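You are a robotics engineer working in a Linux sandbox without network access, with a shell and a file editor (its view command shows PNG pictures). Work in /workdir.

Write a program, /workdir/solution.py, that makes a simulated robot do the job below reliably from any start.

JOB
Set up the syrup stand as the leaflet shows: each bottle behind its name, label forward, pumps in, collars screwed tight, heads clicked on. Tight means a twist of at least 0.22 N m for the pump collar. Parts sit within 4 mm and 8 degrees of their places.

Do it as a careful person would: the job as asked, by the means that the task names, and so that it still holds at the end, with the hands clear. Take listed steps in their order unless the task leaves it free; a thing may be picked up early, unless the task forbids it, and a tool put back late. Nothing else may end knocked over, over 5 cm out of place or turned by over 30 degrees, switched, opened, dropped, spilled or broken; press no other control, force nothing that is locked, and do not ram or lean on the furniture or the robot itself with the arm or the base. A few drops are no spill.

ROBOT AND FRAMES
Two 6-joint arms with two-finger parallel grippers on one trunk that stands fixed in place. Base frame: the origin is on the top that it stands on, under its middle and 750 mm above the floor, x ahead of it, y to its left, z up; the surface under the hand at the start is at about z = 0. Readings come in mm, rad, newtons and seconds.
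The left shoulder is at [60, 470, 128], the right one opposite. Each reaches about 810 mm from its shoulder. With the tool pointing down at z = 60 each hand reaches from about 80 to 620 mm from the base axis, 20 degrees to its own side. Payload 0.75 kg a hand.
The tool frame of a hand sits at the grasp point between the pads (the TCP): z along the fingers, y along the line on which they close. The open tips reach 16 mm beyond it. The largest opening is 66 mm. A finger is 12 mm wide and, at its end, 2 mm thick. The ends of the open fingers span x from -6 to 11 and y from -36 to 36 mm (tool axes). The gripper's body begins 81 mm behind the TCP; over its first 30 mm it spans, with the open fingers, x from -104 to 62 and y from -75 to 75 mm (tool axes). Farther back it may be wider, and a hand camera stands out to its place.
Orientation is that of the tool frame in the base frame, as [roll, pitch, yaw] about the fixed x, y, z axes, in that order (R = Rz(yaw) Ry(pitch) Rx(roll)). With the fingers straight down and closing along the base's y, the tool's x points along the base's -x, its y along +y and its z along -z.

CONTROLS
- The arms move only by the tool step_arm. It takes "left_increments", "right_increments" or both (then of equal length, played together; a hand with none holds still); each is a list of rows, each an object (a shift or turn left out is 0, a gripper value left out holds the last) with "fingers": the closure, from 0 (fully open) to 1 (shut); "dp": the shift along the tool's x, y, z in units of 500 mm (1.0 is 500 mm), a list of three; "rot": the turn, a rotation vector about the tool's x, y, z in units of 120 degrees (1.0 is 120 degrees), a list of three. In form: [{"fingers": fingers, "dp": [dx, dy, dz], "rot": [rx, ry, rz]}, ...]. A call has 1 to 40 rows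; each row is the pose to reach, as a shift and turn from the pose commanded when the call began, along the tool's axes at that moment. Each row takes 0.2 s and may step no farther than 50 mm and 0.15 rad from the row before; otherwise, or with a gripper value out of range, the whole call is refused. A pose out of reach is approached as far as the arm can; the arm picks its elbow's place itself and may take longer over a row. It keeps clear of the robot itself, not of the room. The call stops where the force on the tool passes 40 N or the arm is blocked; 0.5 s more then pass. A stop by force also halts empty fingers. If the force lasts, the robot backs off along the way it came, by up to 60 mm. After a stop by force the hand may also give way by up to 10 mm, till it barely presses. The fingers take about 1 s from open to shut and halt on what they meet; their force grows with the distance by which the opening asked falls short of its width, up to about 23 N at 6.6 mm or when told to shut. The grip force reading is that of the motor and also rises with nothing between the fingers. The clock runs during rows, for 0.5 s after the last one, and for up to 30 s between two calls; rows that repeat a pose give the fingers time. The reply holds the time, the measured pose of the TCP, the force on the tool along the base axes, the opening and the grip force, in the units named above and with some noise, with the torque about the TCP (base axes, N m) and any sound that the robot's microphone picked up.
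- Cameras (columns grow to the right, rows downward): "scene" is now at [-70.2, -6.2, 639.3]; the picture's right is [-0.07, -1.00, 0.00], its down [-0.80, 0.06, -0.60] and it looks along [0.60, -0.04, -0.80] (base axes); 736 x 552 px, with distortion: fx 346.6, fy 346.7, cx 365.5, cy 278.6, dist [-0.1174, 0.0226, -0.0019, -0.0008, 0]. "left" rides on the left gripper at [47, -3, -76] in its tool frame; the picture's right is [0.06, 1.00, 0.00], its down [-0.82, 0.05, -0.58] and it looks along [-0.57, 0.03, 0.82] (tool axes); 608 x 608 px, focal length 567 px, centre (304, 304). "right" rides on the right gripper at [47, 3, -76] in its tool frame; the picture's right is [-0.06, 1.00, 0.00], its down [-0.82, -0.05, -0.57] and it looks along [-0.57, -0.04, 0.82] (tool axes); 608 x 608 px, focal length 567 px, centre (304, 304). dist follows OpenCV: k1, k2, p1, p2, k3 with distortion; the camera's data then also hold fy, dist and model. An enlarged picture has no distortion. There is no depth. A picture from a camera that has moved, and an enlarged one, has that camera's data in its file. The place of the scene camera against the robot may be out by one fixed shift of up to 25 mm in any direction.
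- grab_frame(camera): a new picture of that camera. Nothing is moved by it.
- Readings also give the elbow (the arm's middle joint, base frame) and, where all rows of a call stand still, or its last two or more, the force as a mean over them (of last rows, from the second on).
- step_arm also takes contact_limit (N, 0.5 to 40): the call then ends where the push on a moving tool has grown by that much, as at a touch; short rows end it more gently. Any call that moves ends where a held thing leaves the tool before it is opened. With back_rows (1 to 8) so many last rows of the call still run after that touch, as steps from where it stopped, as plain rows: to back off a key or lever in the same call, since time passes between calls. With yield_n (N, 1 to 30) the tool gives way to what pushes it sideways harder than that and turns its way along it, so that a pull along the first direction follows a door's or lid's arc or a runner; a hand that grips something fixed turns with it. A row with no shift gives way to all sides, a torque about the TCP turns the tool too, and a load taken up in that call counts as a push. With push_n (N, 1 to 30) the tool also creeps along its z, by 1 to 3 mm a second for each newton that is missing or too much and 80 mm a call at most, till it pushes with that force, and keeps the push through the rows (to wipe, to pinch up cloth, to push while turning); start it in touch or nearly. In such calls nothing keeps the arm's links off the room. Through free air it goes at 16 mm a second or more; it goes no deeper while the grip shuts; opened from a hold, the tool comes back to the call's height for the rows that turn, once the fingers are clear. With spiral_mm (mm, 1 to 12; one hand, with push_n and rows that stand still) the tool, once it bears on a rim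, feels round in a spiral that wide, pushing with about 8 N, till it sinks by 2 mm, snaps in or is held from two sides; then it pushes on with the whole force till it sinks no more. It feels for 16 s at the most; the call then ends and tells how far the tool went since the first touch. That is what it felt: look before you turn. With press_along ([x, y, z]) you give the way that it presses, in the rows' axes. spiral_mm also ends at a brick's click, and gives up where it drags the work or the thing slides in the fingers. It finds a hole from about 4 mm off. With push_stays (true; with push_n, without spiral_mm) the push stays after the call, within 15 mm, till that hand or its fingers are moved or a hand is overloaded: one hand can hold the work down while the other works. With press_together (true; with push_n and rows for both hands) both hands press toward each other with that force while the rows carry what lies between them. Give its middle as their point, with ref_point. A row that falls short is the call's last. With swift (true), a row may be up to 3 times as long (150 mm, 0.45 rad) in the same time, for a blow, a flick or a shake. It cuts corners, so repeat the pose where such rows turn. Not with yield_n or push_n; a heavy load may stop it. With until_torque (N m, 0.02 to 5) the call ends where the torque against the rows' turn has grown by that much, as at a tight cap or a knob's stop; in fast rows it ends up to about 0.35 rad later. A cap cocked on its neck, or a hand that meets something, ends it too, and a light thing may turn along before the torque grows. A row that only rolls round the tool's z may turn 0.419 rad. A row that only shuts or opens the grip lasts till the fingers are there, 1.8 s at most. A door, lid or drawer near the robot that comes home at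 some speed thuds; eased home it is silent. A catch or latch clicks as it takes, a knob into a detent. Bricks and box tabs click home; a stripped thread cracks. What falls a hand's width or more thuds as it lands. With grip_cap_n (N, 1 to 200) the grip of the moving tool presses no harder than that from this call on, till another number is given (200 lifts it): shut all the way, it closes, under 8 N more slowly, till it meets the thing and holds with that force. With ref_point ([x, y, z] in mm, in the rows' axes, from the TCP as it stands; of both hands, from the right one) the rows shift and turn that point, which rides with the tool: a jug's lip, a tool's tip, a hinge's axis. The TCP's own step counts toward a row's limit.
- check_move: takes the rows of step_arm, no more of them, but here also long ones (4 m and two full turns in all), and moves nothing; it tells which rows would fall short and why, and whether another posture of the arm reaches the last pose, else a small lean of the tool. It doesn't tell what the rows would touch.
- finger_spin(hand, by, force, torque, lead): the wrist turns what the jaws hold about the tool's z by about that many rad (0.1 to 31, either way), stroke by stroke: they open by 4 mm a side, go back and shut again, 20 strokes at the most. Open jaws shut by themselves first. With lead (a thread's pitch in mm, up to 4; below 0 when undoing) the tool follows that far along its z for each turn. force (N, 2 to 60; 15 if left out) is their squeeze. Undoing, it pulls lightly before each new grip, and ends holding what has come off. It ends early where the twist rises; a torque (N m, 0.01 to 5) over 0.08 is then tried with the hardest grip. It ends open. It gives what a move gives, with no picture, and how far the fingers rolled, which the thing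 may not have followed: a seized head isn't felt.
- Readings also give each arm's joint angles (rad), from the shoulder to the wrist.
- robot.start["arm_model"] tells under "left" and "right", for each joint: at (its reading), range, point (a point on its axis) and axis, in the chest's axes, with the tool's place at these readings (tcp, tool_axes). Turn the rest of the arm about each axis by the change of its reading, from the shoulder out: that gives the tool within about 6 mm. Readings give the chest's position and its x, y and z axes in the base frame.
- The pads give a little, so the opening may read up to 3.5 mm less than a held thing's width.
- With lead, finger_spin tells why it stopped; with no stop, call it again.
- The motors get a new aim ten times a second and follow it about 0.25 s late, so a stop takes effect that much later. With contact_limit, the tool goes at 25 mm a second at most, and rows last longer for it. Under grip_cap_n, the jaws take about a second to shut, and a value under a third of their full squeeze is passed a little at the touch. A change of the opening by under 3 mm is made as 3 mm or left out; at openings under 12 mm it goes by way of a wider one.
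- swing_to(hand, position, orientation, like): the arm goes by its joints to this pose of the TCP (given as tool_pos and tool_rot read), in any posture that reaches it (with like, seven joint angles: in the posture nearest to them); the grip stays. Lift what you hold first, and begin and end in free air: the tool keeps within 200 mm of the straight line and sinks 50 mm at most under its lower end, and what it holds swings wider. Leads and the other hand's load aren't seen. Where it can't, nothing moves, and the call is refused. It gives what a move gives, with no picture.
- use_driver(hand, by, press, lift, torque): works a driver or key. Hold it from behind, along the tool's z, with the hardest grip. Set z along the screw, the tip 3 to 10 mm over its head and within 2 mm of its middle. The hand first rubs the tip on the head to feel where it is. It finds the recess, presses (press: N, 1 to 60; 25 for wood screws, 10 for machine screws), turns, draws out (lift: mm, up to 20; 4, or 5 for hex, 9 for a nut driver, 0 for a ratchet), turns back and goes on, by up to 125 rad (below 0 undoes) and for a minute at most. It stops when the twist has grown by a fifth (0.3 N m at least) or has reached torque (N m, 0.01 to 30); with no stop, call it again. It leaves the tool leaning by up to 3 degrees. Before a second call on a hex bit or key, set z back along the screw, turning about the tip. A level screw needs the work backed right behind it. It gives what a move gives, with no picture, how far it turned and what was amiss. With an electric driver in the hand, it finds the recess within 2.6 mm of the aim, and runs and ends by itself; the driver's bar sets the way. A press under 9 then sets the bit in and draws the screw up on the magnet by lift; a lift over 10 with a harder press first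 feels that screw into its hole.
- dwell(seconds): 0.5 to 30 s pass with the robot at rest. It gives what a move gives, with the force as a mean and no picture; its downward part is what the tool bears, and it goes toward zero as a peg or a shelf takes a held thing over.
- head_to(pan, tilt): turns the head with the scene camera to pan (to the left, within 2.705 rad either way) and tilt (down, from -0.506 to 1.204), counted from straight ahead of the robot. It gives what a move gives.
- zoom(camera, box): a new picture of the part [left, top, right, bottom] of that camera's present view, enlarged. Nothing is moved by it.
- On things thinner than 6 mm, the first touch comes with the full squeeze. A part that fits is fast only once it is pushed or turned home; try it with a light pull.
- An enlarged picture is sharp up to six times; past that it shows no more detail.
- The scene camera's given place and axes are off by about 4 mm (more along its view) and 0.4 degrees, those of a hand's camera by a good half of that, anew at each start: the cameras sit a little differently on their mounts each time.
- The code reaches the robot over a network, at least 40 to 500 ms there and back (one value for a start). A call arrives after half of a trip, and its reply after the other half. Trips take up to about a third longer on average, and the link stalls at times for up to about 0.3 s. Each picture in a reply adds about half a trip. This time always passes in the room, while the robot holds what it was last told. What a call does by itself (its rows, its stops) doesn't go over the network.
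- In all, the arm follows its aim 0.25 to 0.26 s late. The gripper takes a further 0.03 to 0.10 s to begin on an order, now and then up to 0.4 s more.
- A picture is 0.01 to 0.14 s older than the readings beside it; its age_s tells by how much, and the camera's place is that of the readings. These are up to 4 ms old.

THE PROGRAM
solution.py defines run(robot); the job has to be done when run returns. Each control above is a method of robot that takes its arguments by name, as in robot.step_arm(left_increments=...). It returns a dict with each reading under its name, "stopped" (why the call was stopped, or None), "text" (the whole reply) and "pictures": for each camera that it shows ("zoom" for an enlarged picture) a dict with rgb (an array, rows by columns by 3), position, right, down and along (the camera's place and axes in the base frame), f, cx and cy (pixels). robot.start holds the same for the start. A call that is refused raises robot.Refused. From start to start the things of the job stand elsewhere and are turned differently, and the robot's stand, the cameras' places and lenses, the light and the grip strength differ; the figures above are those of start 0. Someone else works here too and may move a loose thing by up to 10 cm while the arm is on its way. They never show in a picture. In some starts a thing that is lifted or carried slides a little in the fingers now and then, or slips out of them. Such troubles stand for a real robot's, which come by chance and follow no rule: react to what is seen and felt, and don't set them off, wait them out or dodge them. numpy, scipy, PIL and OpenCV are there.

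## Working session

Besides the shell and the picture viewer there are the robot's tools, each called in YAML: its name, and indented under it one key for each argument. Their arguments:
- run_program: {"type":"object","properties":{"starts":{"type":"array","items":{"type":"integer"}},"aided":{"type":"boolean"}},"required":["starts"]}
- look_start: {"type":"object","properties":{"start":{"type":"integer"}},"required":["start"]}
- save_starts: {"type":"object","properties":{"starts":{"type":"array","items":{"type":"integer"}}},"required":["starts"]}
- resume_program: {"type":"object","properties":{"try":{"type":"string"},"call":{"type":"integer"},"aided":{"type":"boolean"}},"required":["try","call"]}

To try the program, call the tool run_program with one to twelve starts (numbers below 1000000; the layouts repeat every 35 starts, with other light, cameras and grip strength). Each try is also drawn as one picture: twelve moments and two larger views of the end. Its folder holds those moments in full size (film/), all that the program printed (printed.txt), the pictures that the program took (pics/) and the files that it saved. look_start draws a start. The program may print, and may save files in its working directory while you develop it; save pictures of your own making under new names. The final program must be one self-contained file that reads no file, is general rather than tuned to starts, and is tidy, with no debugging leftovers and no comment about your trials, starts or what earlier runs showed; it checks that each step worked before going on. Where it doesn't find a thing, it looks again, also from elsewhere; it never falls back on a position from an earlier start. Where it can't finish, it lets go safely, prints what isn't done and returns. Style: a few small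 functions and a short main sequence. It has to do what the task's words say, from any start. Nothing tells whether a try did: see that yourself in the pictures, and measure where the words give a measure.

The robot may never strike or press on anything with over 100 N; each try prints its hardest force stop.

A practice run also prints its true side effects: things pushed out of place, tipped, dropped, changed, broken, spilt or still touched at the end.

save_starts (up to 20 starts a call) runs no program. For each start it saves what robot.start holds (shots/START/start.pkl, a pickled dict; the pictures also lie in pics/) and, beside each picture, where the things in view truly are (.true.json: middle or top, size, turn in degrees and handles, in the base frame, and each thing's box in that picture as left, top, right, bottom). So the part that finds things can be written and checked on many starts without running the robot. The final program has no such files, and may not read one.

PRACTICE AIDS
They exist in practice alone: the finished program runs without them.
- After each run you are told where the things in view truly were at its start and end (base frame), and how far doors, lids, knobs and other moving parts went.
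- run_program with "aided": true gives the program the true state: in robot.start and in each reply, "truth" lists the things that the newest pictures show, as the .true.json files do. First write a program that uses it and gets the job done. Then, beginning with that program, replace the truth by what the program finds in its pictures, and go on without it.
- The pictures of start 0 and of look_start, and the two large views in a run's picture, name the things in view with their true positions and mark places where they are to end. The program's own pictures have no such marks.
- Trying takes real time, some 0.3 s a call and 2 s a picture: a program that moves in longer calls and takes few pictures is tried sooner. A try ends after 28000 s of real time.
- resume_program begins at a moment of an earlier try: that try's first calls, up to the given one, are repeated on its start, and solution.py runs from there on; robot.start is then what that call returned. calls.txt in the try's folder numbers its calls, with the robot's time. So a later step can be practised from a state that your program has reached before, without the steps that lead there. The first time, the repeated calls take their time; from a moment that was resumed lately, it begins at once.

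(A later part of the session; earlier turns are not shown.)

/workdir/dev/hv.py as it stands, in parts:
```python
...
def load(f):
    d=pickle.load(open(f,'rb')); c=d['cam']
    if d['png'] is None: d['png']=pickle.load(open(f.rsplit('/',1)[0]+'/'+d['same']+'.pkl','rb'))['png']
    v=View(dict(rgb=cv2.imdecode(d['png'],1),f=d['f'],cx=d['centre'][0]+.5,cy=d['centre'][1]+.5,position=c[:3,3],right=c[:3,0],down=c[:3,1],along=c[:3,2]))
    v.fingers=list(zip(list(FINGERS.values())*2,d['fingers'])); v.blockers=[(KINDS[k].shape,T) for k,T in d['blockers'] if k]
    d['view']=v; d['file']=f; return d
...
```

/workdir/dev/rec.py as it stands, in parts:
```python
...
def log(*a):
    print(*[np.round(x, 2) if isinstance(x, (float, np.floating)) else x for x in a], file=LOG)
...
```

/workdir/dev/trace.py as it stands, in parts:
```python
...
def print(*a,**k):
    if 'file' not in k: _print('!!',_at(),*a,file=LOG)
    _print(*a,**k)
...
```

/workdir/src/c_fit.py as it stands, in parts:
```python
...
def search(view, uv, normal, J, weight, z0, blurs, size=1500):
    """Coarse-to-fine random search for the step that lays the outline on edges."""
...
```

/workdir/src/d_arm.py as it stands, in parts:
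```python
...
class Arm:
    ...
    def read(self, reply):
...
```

run_program:
  starts: [142,150,155,158,163,140,144,146,148,154,162,171]
  aided: true

```text
start 142: the program ran to its end; ended at 1160 s after 756 calls; force stops 0; side effects: none; picture: runs/033_start142/film.png
truly, at the start (base frame, mm): vanilla syrup middle [344.0, 223.0, 66.0], turned -69.0 degrees; dip pump middle [383.0, -255.0, 82.0], turned -90.0 degrees; cherry syrup middle [340.0, 125.0, 66.0], turned -92.0 degrees; dip pump middle [383.0, -310.0, 82.0], turned -90.0 degrees; mint syrup middle [115.0, 9.0, 66.0], turned -105.0 degrees; dip pump middle [383.0, -365.0, 82.0], turned -90.0 degrees; pump collar middle [73.0, -246.0, 10.0], turned -111.0 degrees; pump head middle [172.0, -324.0, 10.0], turned 20.0 degrees; pump collar middle [150.0, -252.0, 10.0], turned -60.0 degrees; pump head middle [248.0, -328.0, 10.0], turned -69.0 degrees; pump collar middle [326.0, -259.0, 10.0], turned -167.0 degrees; pump head middle [314.0, -331.0, 10.0], turned 11.0 degrees; mill case middle [313.0, 610.0, 53.0], turned -90.0 degrees; thumb nut middle [263.0, 470.0, 9.0], turned -90.0 degrees; domed thumb nut middle [333.0, 470.0, 10.0], turned -90.0 degrees; thumb nut middle [198.0, 470.0, 9.0], turned -90.0 degrees
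truly, at the end (base frame, mm): vanilla syrup middle [263.0, 5.0, 76.0], turned -91.0 degrees; dip pump middle [263.0, -165.0, 100.0], turned -92.0 degrees; cherry syrup middle [263.0, -80.0, 76.0], turned -92.0 degrees; dip pump middle [263.0, -80.0, 100.0], turned 44.0 degrees; mint syrup middle [263.0, -165.0, 76.0], turned -92.0 degrees; dip pump middle [263.0, 5.0, 100.0], turned -31.0 degrees; pump collar middle [263.0, 5.0, 140.0], turned -76.0 degrees; pump head middle [246.0, 5.0, 176.0], turned -91.0 degrees; pump collar middle [263.0, -80.0, 140.0], turned -71.0 degrees; pump head middle [246.0, -80.0, 176.0], turned -91.0 degrees; pump collar middle [263.0, -165.0, 140.0], turned -134.0 degrees; pump head middle [247.0, -164.0, 176.0], turned -91.0 degrees; mill case middle [313.0, 610.0, 53.0], turned -90.0 degrees; domed thumb nut middle [333.0, 470.0, 10.0], turned -90.0 degrees; thumb nut middle [263.0, 470.0, 9.0], turned -90.0 degrees; crank middle [391.0, 401.0, 19.0], turned -93.0 degrees
Trying again: a collar is not where it should be.

start 150: the program ran to its end; ended at 1166 s after 708 calls; force stops 0; side effects: none; picture: runs/033_start150/film.png
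truly, at the start (base frame, mm): vanilla syrup middle [324.0, 176.0, 66.0], turned 26.0 degrees; dip pump middle [383.0, -255.0, 82.0], turned -90.0 degrees; cherry syrup middle [389.0, 92.0, 66.0], turned -51.0 degrees; dip pump middle [383.0, -310.0, 82.0], turned -90.0 degrees; mint syrup middle [140.0, 24.0, 66.0], turned -75.0 degrees; dip pump middle [383.0, -365.0, 82.0], turned -90.0 degrees; pump collar middle [79.0, -190.0, 10.0], turned -67.0 degrees; pump head middle [176.0, -342.0, 10.0], turned -16.0 degrees; pump collar middle [148.0, -245.0, 10.0], turned -83.0 degrees; pump head middle [273.0, -273.0, 10.0], turned 21.0 degrees; pump collar middle [352.0, -138.0, 10.0], turned -89.0 degrees; pump head middle [438.0, -254.0, 10.0], turned -2.0 degrees; crank middle [391.0, 401.0, 19.0], turned -93.0 degrees; domed thumb nut middle [333.0, 470.0, 10.0], turned -90.0 degrees; mill case middle [313.0, 610.0, 53.0], turned -90.0 degrees; mill leaflet middle [567.0, 610.0, 133.0], turned -90.0 degrees
truly, at the end (base frame, mm): vanilla syrup middle [263.0, 5.0, 76.0], turned -92.0 degrees; dip pump middle [263.0, -165.0, 100.0], turned -92.0 degrees; cherry syrup middle [263.0, -80.0, 76.0], turned -92.0 degrees; dip pump middle [263.0, -80.0, 100.0], turned -92.0 degrees; mint syrup middle [263.0, -165.0, 76.0], turned -92.0 degrees; dip pump middle [263.0, 4.0, 100.0], turned -48.0 degrees; pump collar middle [263.0, 5.0, 140.0], turned -65.0 degrees; pump head middle [246.0, 5.0, 176.0], turned -91.0 degrees; pump collar middle [263.0, -80.0, 140.0], turned -125.0 degrees; pump head middle [247.0, -80.0, 176.0], turned -90.0 degrees; pump collar middle [263.0, -165.0, 140.0], turned -117.0 degrees; pump head middle [246.0, -165.0, 176.0], turned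 -91.0 degrees; mill case middle [313.0, 610.0, 53.0], turned -90.0 degrees; domed thumb nut middle [333.0, 470.0, 10.0], turned -90.0 degrees; thumb nut middle [263.0, 470.0, 9.0], turned -90.0 degrees; crank middle [391.0, 401.0, 19.0], turned -93.0 degrees
Trying again: a head is not where it should be.

start 155: the program ran to its end; ended at 1447 s after 796 calls; force stops 0; side effects: none; picture: runs/033_start155/film.png
truly, at the start (base frame, mm): vanilla syrup middle [190.0, 266.0, 66.0], turned -110.0 degrees; dip pump middle [383.0, -205.0, 82.0], turned -90.0 degrees; cherry syrup middle [395.0, 112.0, 66.0], turned 86.0 degrees; dip pump middle [383.0, -260.0, 82.0], turned -90.0 degrees; mint syrup middle [146.0, 154.0, 66.0], turned -75.0 degrees; dip pump middle [383.0, -315.0, 82.0], turned -90.0 degrees; pump collar middle [125.0, -183.0, 10.0], turned -74.0 degrees; pump head middle [199.0, -319.0, 10.0], turned -11.0 degrees; pump collar middle [268.0, -214.0, 10.0], turned -89.0 degrees; pump head middle [340.0, -198.0, 10.0], turned 2.0 degrees; pump collar middle [344.0, -118.0, 10.0], turned -102.0 degrees; pump head middle [299.0, -309.0, 10.0], turned -7.0 degrees; crank middle [391.0, 451.0, 19.0], turned -93.0 degrees; domed thumb nut middle [333.0, 520.0, 10.0], turned -90.0 degrees; thumb nut middle [263.0, 520.0, 9.0], turned -90.0 degrees; grounds drawer middle [248.0, 409.0, 21.0], turned -86.0 degrees
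truly, at the end (base frame, mm): vanilla syrup middle [263.0, 55.0, 76.0], turned -92.0 degrees; dip pump middle [264.0, -114.0, 100.0], turned -85.0 degrees; cherry syrup middle [263.0, -30.0, 76.0], turned -92.0 degrees; dip pump middle [263.0, -30.0, 100.0], turned -88.0 degrees; mint syrup middle [263.0, -115.0, 76.0], turned -89.0 degrees; pump collar middle [263.0, 55.0, 140.0], turned -25.0 degrees; pump head middle [246.0, -30.0, 176.0], turned -91.0 degrees; pump collar middle [263.0, -30.0, 140.0], turned -85.0 degrees; pump head middle [246.0, 54.0, 176.0], turned -89.0 degrees; pump collar middle [263.0, -115.0, 140.0], turned -66.0 degrees; pump head middle [247.0, -114.0, 176.0], turned -91.0 degrees; domed thumb nut middle [333.0, 520.0, 10.0], turned -90.0 degrees; crank middle [391.0, 451.0, 19.0], turned -93.0 degrees; thumb nut middle [263.0, 520.0, 9.0], turned -90.0 degrees; grounds drawer middle [248.0, 409.0, 21.0], turned -86.0 degrees; mill case middle [313.0, 660.0, 53.0], turned -90.0 degrees
Trying again: a head did not point forward.

start 158: the program ran to its end; ended at 1419 s after 718 calls; force stops 0; side effects: none; picture: runs/033_start158/film.png
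truly, at the start (base frame, mm): vanilla syrup middle [290.0, 155.0, 66.0], turned -98.0 degrees; dip pump middle [383.0, -205.0, 82.0], turned -90.0 degrees; cherry syrup middle [388.0, 113.0, 66.0], turned -69.0 degrees; dip pump middle [383.0, -260.0, 82.0], turned -90.0 degrees; mint syrup middle [85.0, 141.0, 66.0], turned -122.0 degrees; dip pump middle [383.0, -315.0, 82.0], turned -90.0 degrees; pump collar middle [120.0, -106.0, 10.0], turned -63.0 degrees; pump head middle [133.0, -238.0, 10.0], turned -6.0 degrees; pump collar middle [380.0, -124.0, 10.0], turned -59.0 degrees; pump head middle [202.0, -209.0, 10.0], turned -5.0 degrees; pump collar middle [275.0, -238.0, 10.0], turned -62.0 degrees; pump head middle [331.0, -245.0, 10.0], turned -6.0 degrees; crank middle [391.0, 451.0, 19.0], turned -93.0 degrees; domed thumb nut middle [333.0, 520.0, 10.0], turned -90.0 degrees; thumb nut middle [263.0, 520.0, 9.0], turned -90.0 degrees; grounds drawer middle [248.0, 409.0, 21.0], turned -86.0 degrees
truly, at the end (base frame, mm): vanilla syrup middle [263.0, 55.0, 76.0], turned -92.0 degrees; dip pump middle [263.0, -116.0, 100.0], turned -98.0 degrees; cherry syrup middle [263.0, -30.0, 76.0], turned -93.0 degrees; dip pump middle [263.0, -31.0, 100.0], turned -48.0 degrees; mint syrup middle [263.0, -115.0, 76.0], turned -92.0 degrees; dip pump middle [263.0, 55.0, 100.0], turned -97.0 degrees; pump collar middle [263.0, 55.0, 140.0], turned -72.0 degrees; pump head middle [246.0, 55.0, 176.0], turned -90.0 degrees; pump collar middle [263.0, -115.0, 140.0], turned -95.0 degrees; pump head middle [246.0, -31.0, 176.0], turned -90.0 degrees; pump collar middle [263.0, -30.0, 140.0], turned -58.0 degrees; pump head middle [246.0, -116.0, 176.0],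 turned -90.0 degrees; crank middle [391.0, 451.0, 19.0], turned -93.0 degrees; domed thumb nut middle [333.0, 520.0, 10.0], turned -90.0 degrees; thumb nut middle [263.0, 520.0, 9.0], turned -90.0 degrees; grounds drawer middle [248.0, 409.0, 21.0], turned -86.0 degrees

start 163: the program ran to its end; ended at 1186 s after 726 calls; force stops 0; side effects: none; picture: runs/033_start163/film.png
truly, at the start (base frame, mm): vanilla syrup middle [155.0, 225.0, 66.0], turned 80.0 degrees; dip pump middle [383.0, -255.0, 82.0], turned -90.0 degrees; cherry syrup middle [424.0, 114.0, 66.0], turned -92.0 degrees; dip pump middle [383.0, -310.0, 82.0], turned -90.0 degrees; mint syrup middle [124.0, 11.0, 66.0], turned -120.0 degrees; dip pump middle [383.0, -365.0, 82.0], turned -90.0 degrees; pump collar middle [125.0, -237.0, 10.0], turned 155.0 degrees; pump head middle [151.0, -327.0, 10.0], turned -20.0 degrees; pump collar middle [233.0, -267.0, 10.0], turned -171.0 degrees; pump head middle [245.0, -357.0, 10.0], turned -22.0 degrees; pump collar middle [293.0, -268.0, 10.0], turned 140.0 degrees; pump head middle [331.0, -348.0, 10.0], turned -5.0 degrees; mill case middle [313.0, 610.0, 53.0], turned -90.0 degrees; thumb nut middle [263.0, 470.0, 9.0], turned -90.0 degrees; domed thumb nut middle [333.0, 470.0, 10.0], turned -90.0 degrees; thumb nut middle [198.0, 470.0, 9.0], turned -90.0 degrees
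truly, at the end (base frame, mm): vanilla syrup middle [263.0, 5.0, 76.0], turned -92.0 degrees; dip pump middle [263.0, 5.0, 100.0], turned -92.0 degrees; cherry syrup middle [263.0, -80.0, 76.0], turned -93.0 degrees; dip pump middle [264.0, -165.0, 100.0], turned -90.0 degrees; mint syrup middle [264.0, -164.0, 76.0], turned -90.0 degrees; dip pump middle [263.0, -79.0, 100.0], turned -78.0 degrees; pump collar middle [263.0, 5.0, 140.0], turned 141.0 degrees; pump head middle [246.0, -79.0, 176.0], turned -91.0 degrees; pump collar middle [263.0, -80.0, 140.0], turned 178.0 degrees; pump head middle [247.0, 6.0, 176.0], turned -91.0 degrees; pump collar middle [264.0, -164.0, 140.0], turned 129.0 degrees; pump head middle [247.0, -166.0, 176.0], turned -86.0 degrees; mill case middle [313.0, 610.0, 53.0], turned -90.0 degrees; domed thumb nut middle [333.0, 470.0, 10.0], turned -90.0 degrees; thumb nut middle [263.0, 470.0, 9.0], turned -90.0 degrees; crank middle [391.0, 401.0, 19.0], turned -93.0 degrees
Trying again: a head is not where it should be.

start 140: the program ran to its end; ended at 1403 s after 710 calls; force stops 0; side effects: none; picture: runs/033_start140/film.png
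truly, at the start (base frame, mm): vanilla syrup middle [267.0, 221.0, 66.0], turned -110.0 degrees; dip pump middle [383.0, -255.0, 82.0], turned -90.0 degrees; cherry syrup middle [363.0, 146.0, 66.0], turned -3.0 degrees; dip pump middle [383.0, -310.0, 82.0], turned -90.0 degrees; mint syrup middle [172.0, 86.0, 66.0], turned -109.0 degrees; dip pump middle [383.0, -365.0, 82.0], turned -90.0 degrees; pump collar middle [150.0, -246.0, 10.0], turned -127.0 degrees; pump head middle [63.0, -243.0, 10.0], turned -19.0 degrees; pump collar middle [245.0, -282.0, 10.0], turned -80.0 degrees; pump head middle [310.0, -262.0, 10.0], turned 27.0 degrees; pump collar middle [412.0, -139.0, 10.0], turned -57.0 degrees; pump head middle [217.0, -408.0, 10.0], turned -7.0 degrees; crank middle [391.0, 401.0, 19.0], turned -93.0 degrees; domed thumb nut middle [333.0, 470.0, 10.0], turned -90.0 degrees; mill case middle [313.0, 610.0, 53.0], turned -90.0 degrees; mill leaflet middle [567.0, 610.0, 133.0], turned -90.0 degrees
truly, at the end (base frame, mm): vanilla syrup middle [263.0, 5.0, 76.0], turned -92.0 degrees; dip pump middle [263.0, -165.0, 100.0], turned -89.0 degrees; cherry syrup middle [263.0, -80.0, 76.0], turned -93.0 degrees; dip pump middle [262.0, -80.0, 100.0], turned -93.0 degrees; mint syrup middle [264.0, -165.0, 76.0], turned -91.0 degrees; dip pump middle [263.0, 5.0, 100.0], turned -66.0 degrees; pump collar middle [263.0, 5.0, 140.0], turned -96.0 degrees; pump head middle [247.0, 5.0, 176.0], turned -91.0 degrees; pump collar middle [263.0, -80.0, 140.0], turned -63.0 degrees; pump head middle [247.0, -165.0, 176.0], turned -90.0 degrees; pump collar middle [264.0, -165.0, 140.0], turned -67.0 degrees; pump head middle [246.0, -80.0, 176.0], turned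 -90.0 degrees; mill case middle [313.0, 610.0, 53.0], turned -90.0 degrees; domed thumb nut middle [333.0, 470.0, 10.0], turned -90.0 degrees; thumb nut middle [263.0, 470.0, 9.0], turned -90.0 degrees; crank middle [391.0, 401.0, 19.0], turned -93.0 degrees
Trying again: a head is not where it should be.

start 144: the program ran to its end; ended at 1087 s after 708 calls; force stops 0; side effects: none; picture: runs/033_start144/film.png
truly, at the start (base frame, mm): vanilla syrup middle [292.0, 101.0, 66.0], turned 94.0 degrees; dip pump middle [383.0, -255.0, 82.0], turned -90.0 degrees; cherry syrup middle [390.0, 85.0, 66.0], turned -106.0 degrees; dip pump middle [383.0, -310.0, 82.0], turned -90.0 degrees; mint syrup middle [220.0, 109.0, 66.0], turned -95.0 degrees; dip pump middle [383.0, -365.0, 82.0], turned -90.0 degrees; pump collar middle [104.0, -263.0, 10.0], turned -74.0 degrees; pump head middle [183.0, -318.0, 10.0], turned -174.0 degrees; pump collar middle [379.0, -147.0, 10.0], turned -79.0 degrees; pump head middle [263.0, -386.0, 10.0], turned -19.0 degrees; pump collar middle [304.0, -253.0, 10.0], turned -82.0 degrees; pump head middle [321.0, -369.0, 10.0], turned 4.0 degrees; crank middle [391.0, 401.0, 19.0], turned -93.0 degrees; domed thumb nut middle [333.0, 470.0, 10.0], turned -90.0 degrees; mill case middle [313.0, 610.0, 53.0], turned -90.0 degrees; mill leaflet middle [567.0, 610.0, 133.0], turned -90.0 degrees
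truly, at the end (base frame, mm): vanilla syrup middle [263.0, 5.0, 76.0], turned -92.0 degrees; dip pump middle [263.0, -165.0, 100.0], turned -89.0 degrees; cherry syrup middle [263.0, -81.0, 76.0], turned -91.0 degrees; dip pump middle [263.0, -80.0, 100.0], turned -45.0 degrees; mint syrup middle [263.0, -165.0, 76.0], turned -90.0 degrees; dip pump middle [263.0, 5.0, 100.0], turned 43.0 degrees; pump collar middle [263.0, 5.0, 140.0], turned -74.0 degrees; pump head middle [246.0, 5.0, 176.0], turned -91.0 degrees; pump collar middle [263.0, -81.0, 140.0], turned -88.0 degrees; pump head middle [246.0, -80.0, 176.0], turned -90.0 degrees; pump collar middle [263.0, -165.0, 140.0], turned -123.0 degrees; pump head middle [246.0, -165.0, 176.0], turned -91.0 degrees; mill case middle [313.0, 610.0, 53.0], turned -90.0 degrees; domed thumb nut middle [333.0, 470.0, 10.0], turned -90.0 degrees; thumb nut middle [263.0, 470.0, 9.0], turned -90.0 degrees; thumb nut middle [198.0, 470.0, 9.0], turned -90.0 degrees

start 146: the program ran to its end; ended at 1231 s after 707 calls; force stops 0; side effects: none; picture: runs/033_start146/film.png
truly, at the start (base frame, mm): vanilla syrup middle [279.0, 238.0, 66.0], turned 68.0 degrees; dip pump middle [383.0, -205.0, 82.0], turned -90.0 degrees; cherry syrup middle [385.0, 162.0, 66.0], turned -147.0 degrees; dip pump middle [383.0, -260.0, 82.0], turned -90.0 degrees; mint syrup middle [272.0, 151.0, 66.0], turned -77.0 degrees; dip pump middle [383.0, -315.0, 82.0], turned -90.0 degrees; pump collar middle [101.0, -177.0, 10.0], turned -93.0 degrees; pump head middle [158.0, -203.0, 10.0], turned 8.0 degrees; pump collar middle [251.0, -200.0, 10.0], turned 151.0 degrees; pump head middle [237.0, -327.0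, 10.0], turned -41.0 degrees; pump collar middle [409.0, -104.0, 10.0], turned -87.0 degrees; pump head middle [315.0, -327.0, 10.0], turned -24.0 degrees; crank middle [391.0, 451.0, 19.0], turned -93.0 degrees; domed thumb nut middle [333.0, 520.0, 10.0], turned -90.0 degrees; thumb nut middle [263.0, 520.0, 9.0], turned -90.0 degrees; grounds drawer middle [248.0, 409.0, 21.0], turned -86.0 degrees
truly, at the end (base frame, mm): vanilla syrup middle [263.0, 55.0, 76.0], turned -92.0 degrees; dip pump middle [263.0, -114.0, 100.0], turned -90.0 degrees; cherry syrup middle [263.0, -30.0, 76.0], turned -93.0 degrees; dip pump middle [262.0, -30.0, 100.0], turned -122.0 degrees; mint syrup middle [264.0, -115.0, 76.0], turned -91.0 degrees; dip pump middle [263.0, 55.0, 100.0], turned -46.0 degrees; pump collar middle [263.0, 55.0, 140.0], turned -46.0 degrees; pump head middle [246.0, 55.0, 176.0], turned -92.0 degrees; pump collar middle [263.0, -30.0, 140.0], turned 140.0 degrees; pump head middle [246.0, -30.0, 176.0], turned -91.0 degrees; pump collar middle [264.0, -115.0, 140.0], turned -123.0 degrees; pump head middle [247.0, -114.0, 176.0], turned -90.0 degrees; crank middle [391.0, 451.0, 19.0], turned -93.0 degrees; domed thumb nut middle [333.0, 520.0, 10.0], turned -90.0 degrees; thumb nut middle [263.0, 520.0, 9.0], turned -90.0 degrees; grounds drawer middle [248.0, 409.0, 21.0], turned -86.0 degrees

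start 148: the program ran to its end; ended at 1126 s after 696 calls; force stops 0; side effects: none; picture: runs/033_start148/film.png
truly, at the start (base frame, mm): vanilla syrup middle [287.0, 133.0, 66.0], turned -156.0 degrees; dip pump middle [383.0, -255.0, 82.0], turned -90.0 degrees; cherry syrup middle [386.0, 6.0, 66.0], turned -74.0 degrees; dip pump middle [383.0, -310.0, 82.0], turned -90.0 degrees; mint syrup middle [107.0, 108.0, 66.0], turned -65.0 degrees; dip pump middle [383.0, -365.0, 82.0], turned -90.0 degrees; pump collar middle [158.0, -203.0, 10.0], turned -118.0 degrees; pump head middle [150.0, -297.0, 10.0], turned -124.0 degrees; pump collar middle [253.0, -266.0, 10.0], turned 33.0 degrees; pump head middle [217.0, -367.0, 10.0], turned -11.0 degrees; pump collar middle [445.0, -232.0, 10.0], turned -112.0 degrees; pump head middle [331.0, -385.0, 10.0], turned 10.0 degrees; mill case middle [313.0, 610.0, 53.0], turned -90.0 degrees; thumb nut middle [263.0, 470.0, 9.0], turned -90.0 degrees; domed thumb nut middle [333.0, 470.0, 10.0], turned -90.0 degrees; thumb nut middle [198.0, 470.0, 9.0], turned -90.0 degrees
truly, at the end (base frame, mm): vanilla syrup middle [263.0, 5.0, 76.0], turned -92.0 degrees; dip pump middle [263.0, -165.0, 100.0], turned -92.0 degrees; cherry syrup middle [263.0, -80.0, 76.0], turned -92.0 degrees; dip pump middle [264.0, -80.0, 100.0], turned 57.0 degrees; mint syrup middle [263.0, -165.0, 76.0], turned -92.0 degrees; dip pump middle [263.0, 5.0, 100.0], turned -93.0 degrees; pump collar middle [263.0, 5.0, 140.0], turned -107.0 degrees; pump head middle [247.0, -80.0, 176.0], turned -90.0 degrees; pump collar middle [263.0, -80.0, 140.0], turned 22.0 degrees; pump head middle [247.0, 6.0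, 176.0], turned -91.0 degrees; pump collar middle [263.0, -165.0, 140.0], turned -121.0 degrees; pump head middle [246.0, -165.0, 176.0], turned -90.0 degrees; mill case middle [313.0, 610.0, 53.0], turned -90.0 degrees; domed thumb nut middle [333.0, 470.0, 10.0], turned -90.0 degrees; thumb nut middle [263.0, 470.0, 9.0], turned -90.0 degrees; crank middle [391.0, 401.0, 19.0], turned -93.0 degrees

start 154: the program ran to its end; ended at 1030 s after 667 calls; force stops 0; side effects: none; picture: runs/033_start154/film.png
truly, at the start (base frame, mm): vanilla syrup middle [336.0, 224.0, 66.0], turned -73.0 degrees; dip pump middle [383.0, -255.0, 82.0], turned -90.0 degrees; cherry syrup middle [355.0, 47.0, 66.0], turned -68.0 degrees; dip pump middle [383.0, -310.0, 82.0], turned -90.0 degrees; mint syrup middle [184.0, 108.0, 66.0], turned -100.0 degrees; dip pump middle [383.0, -365.0, 82.0], turned -90.0 degrees; pump collar middle [183.0, -290.0, 10.0], turned -119.0 degrees; pump head middle [81.0, -280.0, 10.0], turned -22.0 degrees; pump collar middle [166.0, -214.0, 10.0], turned -93.0 degrees; pump head middle [194.0, -368.0, 10.0], turned 12.0 degrees; pump collar middle [270.0, -273.0, 10.0], turned -87.0 degrees; pump head middle [330.0, -345.0, 10.0], turned -3.0 degrees; mill case middle [313.0, 610.0, 53.0], turned -90.0 degrees; thumb nut middle [263.0, 470.0, 9.0], turned -90.0 degrees; domed thumb nut middle [333.0, 470.0, 10.0], turned -90.0 degrees; thumb nut middle [198.0, 470.0, 9.0], turned -90.0 degrees
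truly, at the end (base frame, mm): vanilla syrup middle [263.0, 5.0, 76.0], turned -92.0 degrees; dip pump middle [263.0, -164.0, 100.0], turned -90.0 degrees; cherry syrup middle [263.0, -81.0, 76.0], turned -90.0 degrees; dip pump middle [263.0, -80.0, 100.0], turned -90.0 degrees; mint syrup middle [263.0, -164.0, 76.0], turned -90.0 degrees; dip pump middle [263.0, 5.0, 100.0], turned -94.0 degrees; pump collar middle [263.0, 5.0, 140.0], turned -159.0 degrees; pump head middle [247.0, 6.0, 176.0], turned -91.0 degrees; pump collar middle [263.0, -81.0, 140.0], turned -100.0 degrees; pump head middle [246.0, -81.0, 176.0], turned -89.0 degrees; pump collar middle [263.0, -164.0, 140.0], turned -112.0 degrees; pump head middle [246.0, -165.0, 176.0], turned -88.0 degrees; mill case middle [313.0, 610.0, 53.0], turned -90.0 degrees; domed thumb nut middle [333.0, 470.0, 10.0], turned -90.0 degrees; thumb nut middle [263.0, 470.0, 9.0], turned -90.0 degrees; crank middle [391.0, 401.0, 19.0], turned -93.0 degrees

start 162: the program ran to its end; ended at 1095 s after 732 calls; force stops 0; side effects: none; picture: runs/033_start162/film.png
truly, at the start (base frame, mm): vanilla syrup middle [343.0, 177.0, 66.0], turned -123.0 degrees; dip pump middle [383.0, -255.0, 82.0], turned -90.0 degrees; cherry syrup middle [391.0, 93.0, 66.0], turned -83.0 degrees; dip pump middle [383.0, -310.0, 82.0], turned -90.0 degrees; mint syrup middle [151.0, 129.0, 66.0], turned -73.0 degrees; dip pump middle [383.0, -365.0, 82.0], turned -90.0 degrees; pump collar middle [102.0, -218.0, 10.0], turned -121.0 degrees; pump head middle [180.0, -391.0, 10.0], turned -29.0 degrees; pump collar middle [251.0, -275.0, 10.0], turned -95.0 degrees; pump head middle [274.0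, -356.0, 10.0], turned -3.0 degrees; pump collar middle [315.0, -288.0, 10.0], turned -84.0 degrees; pump head middle [338.0, -380.0, 10.0], turned -6.0 degrees; mill case middle [313.0, 610.0, 53.0], turned -90.0 degrees; thumb nut middle [263.0, 470.0, 9.0], turned -90.0 degrees; domed thumb nut middle [333.0, 470.0, 10.0], turned -90.0 degrees; thumb nut middle [198.0, 470.0, 9.0], turned -90.0 degrees
truly, at the end (base frame, mm): vanilla syrup middle [263.0, 5.0, 76.0], turned -91.0 degrees; dip pump middle [263.0, -165.0, 100.0], turned -92.0 degrees; cherry syrup middle [264.0, -80.0, 76.0], turned -91.0 degrees; dip pump middle [263.0, -80.0, 100.0], turned -24.0 degrees; mint syrup middle [263.0, -165.0, 76.0], turned -92.0 degrees; dip pump middle [263.0, 6.0, 100.0], turned -61.0 degrees; pump collar middle [263.0, 5.0, 140.0], turned -88.0 degrees; pump head middle [247.0, -80.0, 176.0], turned -90.0 degrees; pump collar middle [264.0, -80.0, 140.0], turned -106.0 degrees; pump head middle [247.0, 6.0, 176.0], turned -90.0 degrees; pump collar middle [263.0, -165.0, 140.0], turned -95.0 degrees; pump head middle [247.0, -165.0, 176.0], turned -90.0 degrees; domed thumb nut middle [333.0, 470.0, 10.0], turned -90.0 degrees; mill case middle [313.0, 610.0, 53.0], turned -90.0 degrees; thumb nut middle [263.0, 470.0, 9.0], turned -90.0 degrees; crank middle [391.0, 401.0, 19.0], turned -93.0 degrees

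start 171: the program ran to its end; ended at 1088 s after 719 calls; force stops 0; side effects: none; picture: runs/033_start171/film.png
truly, at the start (base frame, mm): vanilla syrup middle [255.0, 223.0, 66.0], turned -48.0 degrees; dip pump middle [383.0, -255.0, 82.0], turned -90.0 degrees; cherry syrup middle [300.0, 137.0, 66.0], turned -75.0 degrees; dip pump middle [383.0, -310.0, 82.0], turned -90.0 degrees; mint syrup middle [207.0, 121.0, 66.0], turned -98.0 degrees; dip pump middle [383.0, -365.0, 82.0], turned -90.0 degrees; pump collar middle [140.0, -282.0, 10.0], turned -89.0 degrees; pump head middle [192.0, -341.0, 10.0], turned -12.0 degrees; pump collar middle [160.0, -166.0, 10.0], turned -120.0 degrees; pump head middle [334.0, -261.0, 10.0], turned 173.0 degrees; pump collar middle [190.0, -259.0, 10.0], turned -88.0 degrees; pump head middle [246.0, -407.0, 10.0], turned -4.0 degrees; crank middle [391.0, 401.0, 19.0], turned -93.0 degrees; domed thumb nut middle [333.0, 470.0, 10.0], turned -90.0 degrees; mill case middle [313.0, 610.0, 53.0], turned -90.0 degrees; mill leaflet middle [567.0, 610.0, 133.0], turned -90.0 degrees
truly, at the end (base frame, mm): vanilla syrup middle [263.0, 5.0, 76.0], turned -92.0 degrees; dip pump middle [263.0, -165.0, 100.0], turned -91.0 degrees; cherry syrup middle [263.0, -80.0, 76.0], turned -92.0 degrees; dip pump middle [262.0, -80.0, 100.0], turned 14.0 degrees; mint syrup middle [262.0, -166.0, 76.0], turned -90.0 degrees; dip pump middle [263.0, 5.0, 100.0], turned -45.0 degrees; pump collar middle [263.0, -80.0, 140.0], turned -88.0 degrees; pump head middle [246.0, -80.0, 176.0], turned -90.0 degrees; pump collar middle [263.0, 5.0, 140.0], turned -110.0 degrees; pump head middle [246.0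, -165.0, 176.0], turned -90.0 degrees; pump collar middle [262.0, -166.0, 140.0], turned -100.0 degrees; pump head middle [246.0, 5.0, 176.0], turned -91.0 degrees; mill case middle [313.0, 610.0, 53.0], turned -90.0 degrees; domed thumb nut middle [333.0, 470.0, 10.0], turned -90.0 degrees; thumb nut middle [263.0, 470.0, 9.0], turned -90.0 degrees; crank middle [391.0, 401.0, 19.0], turned -93.0 degrees
```

View /workdir/runs/033_start155/film.png

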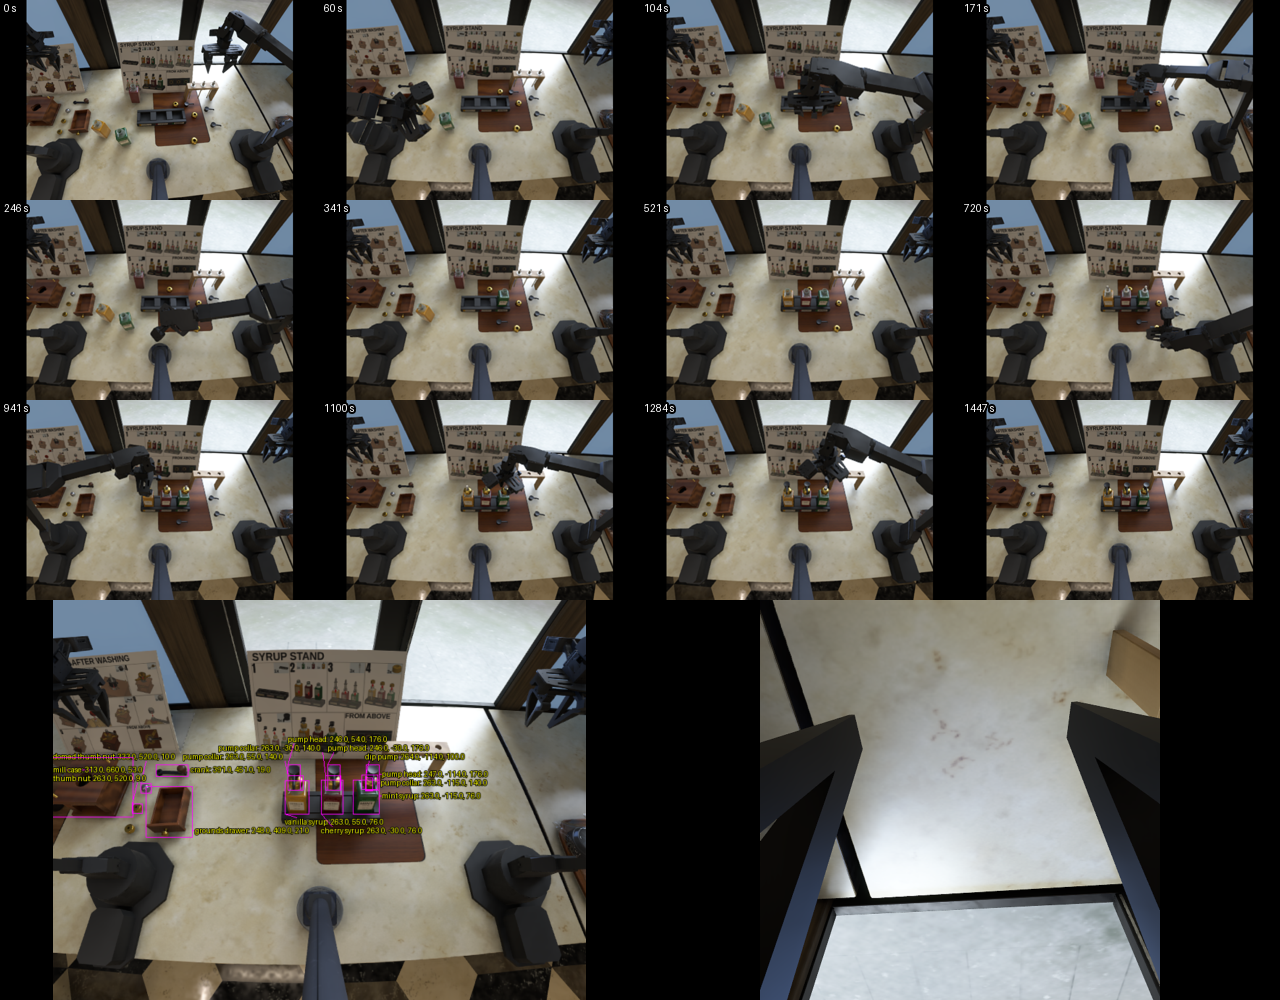

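```bash
cd /workdir; sed -n '/#698 /,/#717 /p' runs/033_start155/log.txt | sed -E 's/moved.*sup/sup/; s/ +/ /g' | cut -c1-130; cat > tmp/summ.py <<'E'
import glob,re,sys
for d in sorted(sum((glob.glob(a) for a in sys.argv[1:]),[])):
    try: L=open(d+'/log.txt').read().split('\n')
    except: continue
    out=[];picked=False;rolls=[];tw=[];snaps=0;heard=[]
    for l in L+['== x x end 0']:
        if l.startswith('=='):
            if rolls:
                k=max(i for i,r in enumerate(rolls) if abs(r[0]-0.06)<1e-6) if any(abs(r[0]-0.06)<1e-6 for r in rolls) else 0
                tw.append('%.2f-%.2f/%d'%(rolls[-1][1],rolls[k][1],sum(r[0]>2 for r in rolls))); rolls=[]
            step=l.split()[3:5]; picked=False
            if step[1] in('in','on'): out.append(' '+step[0][0]+':')
        elif 'PICKED' in l: picked=True
        elif 'PICK ' in l: picked=False
        elif ' roll ' in l:
            m=re.search(r'roll \S+/(\S+) twist (\S+)',l); rolls.append((float(m.group(1)),float(m.group(2))))
        elif 'creep' in l and picked:
            m=re.search(r'off \[\s*(\S+)\s+(\S+)\s+(\S+)\s*\]',l); out.append('%.0f,'%(float(m.group(3))-4))
        elif l.startswith('!!'): out.append('!'+l.split('again:')[-1][:26]+'!')
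        if 'heard:' in l: heard.append(re.search(r'heard: (\w+)',l).group(1))
    print(d[5:],''.join(out).replace(', ',' '),'\n      twist',' '.join(tw),'heard',' '.join(heard))
E
python3 tmp/summ.py 'runs/033*'
```

```text
 #698 t1271 gauge H o229_head (288.5 -294.2 39.1 yaw -98 lean 1.2) sup 0.79 ERR [ 1.1 1.5 -0.1] yaw 4 TILT 1
 #698 t1271 gauge H o230_head (288.6 -294.2 39.2 yaw -102 lean 1.1) sup 0.80 ERR [ 0.1 1.6 -0. ] yaw -0 TILT 1
 #698 t1271 PICKED head right open 23.3 grip pt [-1. -1.2 9.6]
 #699 t1280 travel right (240.8 -99.5 233.1 yaw 122 tilt 9)
 #700 t1280 track S o231_stand (251.8 -34.1 0.0 yaw 0 lean 0.0) sup 0.92 ERR [0. 0. 0.] yaw -180 TILT 0
 #701 t1280 gauge H o232_head (242.2 -98.0 209.8 yaw -178 lean 0.6) sup 0.79 ERR [ 2. -1.3 -0.1] yaw 5 TILT 0
 #701 t1280 gauge H o233_head (242.3 -98.0 210.0 yaw -172 lean 0.7) sup 0.81 ERR [ 2.2 -3.2 0.1] yaw 11 TILT 0
 #701 t1280 take_aim H o234_collar (252.9 -118.6 131.9 yaw 45 lean 0.0) sup 0.92 ERR [1.1 0.5 1.4] yaw 0 TILT 0
 #704 t1286 gauge H o235_head (252.4 -120.6 185.0 yaw -173 lean 0.1) sup 0.78 ERR [ 1.3 -3.4 0. ] yaw 12 TILT 0
 #704 t1286 gauge H o236_head (252.4 -120.5 184.9 yaw 176 lean 0.1) sup 0.78 ERR [ 1.2 -0.3 -0.1] yaw 1 TILT 0
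 #705 t1289 settle 1 [-0. -0.6 0. ]
 #712 t1298 creep 7 off [ 1.2 -0.1 3.4] z/F 15.6/3 10.0/2 9.3/2 8.6/3 6.5/4 3.4/11 3.4/-3 lat 0.7 0.3 0.8 1.5 1.2
 #713 t1298 gauge H o237_head (253.3 -118.5 170.9 yaw -180 lean 1.1) sup 0.78 ERR [ 1.1 -3.4 -1. ] yaw 11 TILT 2
 #713 t1298 gauge H o238_head (253.1 -118.7 171.0 yaw 180 lean 1.8) sup 0.86 ERR [ 1.1 -3.3 -0.7] yaw 11 TILT 2
 #717 t1304 sight H o239_head (253.5 -118.2 171.4 yaw 170 lean 0.5) sup 0.75 ERR [ 1.5 -0.1 -0.6] yaw 1 TILT 2
033_start140  b:0 b:1 b:1 p:-0 p:-1 p:-1 c:0 c:0 c:0 h:1 h:2 h:! a head is not where it sh! h:-0, 
      twist 0.42--0.01/3 0.37--0.02/3 0.39-0.00/3 heard snap snap snap
033_start142  b:2,-0 b:-0 b:0 p:-1 p:-2 p:0 c:16 c:0 c:! a collar is not where it ! c:2 h:1 h:7,-1 h:2, 
      twist 0.37--0.00/3 0.39-0.02/3 0.48-0.08/3 heard snap snap snap
033_start144  b:-0 b:2 b:1 p:0 p:-2 p:-1 c:0 c:0 c:16 h:0 h:0 h:4,0, 
      twist 0.37--0.00/3 0.40-0.03/3 0.45-0.05/3 heard snap snap snap
033_start146  b:-0 b:-1 b:-1 p:-0 p:-1 p:-1 c:16 c:1 c:-0 h:-0 h:2 h:-0, 
      twist 0.43-0.02/3 0.38--0.00/3 0.34-0.01/3 heard snap snap snap
033_start148  b:-0 b:1 b:-0 p:-0 p:-1 p:-1 c:1 c:1 c:0 h:0 h:0 h:-0, 
      twist 0.43-0.01/3 0.41-0.00/3 0.38--0.00/3 heard snap snap snap
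033_start150  b:-1 b:1 b:0 p:-0 p:-1 p:-1 c:16 c:0 c:-1 h:! a head is not where it sh! h:2 h:-1 h:2, 
      twist 0.36-0.02/3 0.36-0.03/3 0.40-0.02/3 heard snap snap snap
033_start154  b:-1 b:-0 b:1 p:-0 p:-2 p:1 c:16 c:0 c:0 h:1 h:2 h:-0, 
      twist 0.38-0.04/3 0.34--0.02/3 0.39--0.00/3 heard snap snap snap
033_start155  b:1,-0,0 b:-1 b:-0 p:-0 p:-2 p:-0 c:-0 c:0 c:0 h:1 h:1 h:-1,! a head did not point forw! 
      twist 0.40-0.00/3 0.43-0.02/3 0.41-0.02/3 heard snap snap snap
033_start158  b:-0 b:-0 b:-0 p:-1 p:-1 p:-1 c:-0 c:1 c:2 h:1 h:5,0 h:1, 
      twist 0.33--0.04/3 0.36--0.02/3 0.36-0.00/3 heard snap snap snap
033_start162  b:0 b:-1 b:1 p:-0 p:-1 p:-0 c:16 c:0 c:1 h:1 h:1 h:0,0, 
      twist 0.42-0.01/3 0.44--0.02/3 0.44-0.03/3 heard snap snap snap
033_start163  b:0 b:2 b:1 p:-0 p:-1 p:-1 c:16 c:0 c:16 h:5,1 h:! a head is not where it sh! h:2 h:3,0, 
      twist 0.34--0.00/3 0.46-0.00/3 0.39-0.06/3 heard snap snap snap
033_start171  b:0,-1 b:1 b:0 p:-1 p:-1 p:0 c:5 c:0 c:16 h:1 h:-0 h:1, 
      twist 0.39-0.01/3 0.37-0.02/3 0.40-0.05/3 heard snap snap snap
```

```bash
cd /workdir; cat > tmp/ystat.py <<'E'
import glob,pickle,sys,numpy as np,collections
np.set_printoptions(suppress=True,precision=1,linewidth=200)
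R=collections.defaultdict(list)
for f in sorted(sum((glob.glob(a+'/o*head.pkl') for a in sys.argv[1:]),[])):
    x=pickle.load(open(f,'rb')); t=x['true']
    if not t or x['sup']<0.58: continue
    key=(x['who'],tuple(x['sig']),x['pose'][2,3]>150)
    R[key].append((abs(t['dyaw']),x['sup'],f))
for k,v in sorted(R.items()):
    a=np.array([r[:2] for r in v]); print(k,len(a),'yaw p50/90/max',np.percentile(a[:,0],[50,90,100]),'n>4',(a[:,0]>4).sum(),'sup min %.2f p5 %.2f'%(a[:,1].min(),np.percentile(a[:,1],5)))
    print('    ',[(r[2][5:-9],round(r[0])) for r in v if r[0]>4][:14])
E
python3 tmp/ystat.py 'runs/029*' 'runs/032*' 'runs/033*'
```

```text
('gauge', (1.5, 1, 1.5, 1, 1, 2), np.False_) 76 yaw p50/90/max [0.7 3.5 7.2] n>4 4 sup min 0.63 p5 0.69
     [('029_start105/o215', 4), ('029_start105/o217', 4), ('029_start105/o221', 4), ('033_start154/o206', 7)]
('gauge', (1.5, 1, 1.5, 1, 1, 2), np.True_) 195 yaw p50/90/max [ 0.6  1.8 11.7] n>4 10 sup min 0.59 p5 0.68
     [('033_start155/o232', 5), ('033_start155/o235', 12), ('033_start155/o237', 11), ('033_start158/o223', 7), ('033_start163/o221', 5), ('033_start163/o224', 4), ('033_start163/o226', 4), ('033_start163/o229', 4), ('033_start163/o232', 4), ('033_start163/o234', 4)]
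('gauge', (4, 1.5, 5, 4, 7, 5), np.False_) 77 yaw p50/90/max [ 0.7  2.1 11.9] n>4 2 sup min 0.64 p5 0.68
     [('029_start105/o218', 5), ('033_start162/o207', 12)]
('gauge', (4, 1.5, 5, 4, 7, 5), np.True_) 197 yaw p50/90/max [ 0.6  1.8 11.3] n>4 7 sup min 0.62 p5 0.68
     [('029_start133/o339', 5), ('033_start155/o233', 11), ('033_start155/o238', 11), ('033_start158/o224', 7), ('033_start163/o222', 5), ('033_start163/o225', 4), ('033_start163/o227', 4)]
('press', (2, 2, 4, 3, 3, 4), np.True_) 57 yaw p50/90/max [1.1 1.5 2. ] n>4 0 sup min 0.71 p5 0.73
     []
('sight', (1.5, 1.5, 0.9333333333333332, 1.5, 1.5, 4), np.True_) 36 yaw p50/90/max [0.4 0.9 2.2] n>4 0 sup min 0.66 p5 0.75
     []
('sight', (1.5, 1.5, 1, 0.01, 0.01, 2), np.False_) 62 yaw p50/90/max [ 0.7  3.1 17.9] n>4 6 sup min 0.61 p5 0.70
     [('029_start105/o214', 18), ('029_start127/o250', 6), ('033_start150/o210', 6), ('033_start154/o205', 6), ('033_start162/o205', 7), ('033_start163/o217', 6)]
('sight', (1.5, 1.5, 1, 0.01, 0.01, 2), np.True_) 9 yaw p50/90/max [0.5 1.  1. ] n>4 0 sup min 0.74 p5 0.74
     []
('sight', (1.5, 1.5, 2.5, 1.5, 1.5, 4), np.True_) 22 yaw p50/90/max [0.6 1.3 2.1] n>4 0 sup min 0.73 p5 0.75
     []
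('sight', (2, 2, 2, 2, 2, 5), np.True_) 61 yaw p50/90/max [1.1 1.7 2. ] n>4 0 sup min 0.69 p5 0.72
     []
('sight', (4, 4, 2, 0.01, 0.01, 4), np.False_) 62 yaw p50/90/max [0.5 2.5 5. ] n>4 2 sup min 0.70 p5 0.79
     [('033_start162/o204', 5), ('033_start163/o216', 4)]
('sight', (4, 4, 2, 3, 3, 4), np.True_) 9 yaw p50/90/max [0.3 0.9 1.4] n>4 0 sup min 0.77 p5 0.78
     []
```

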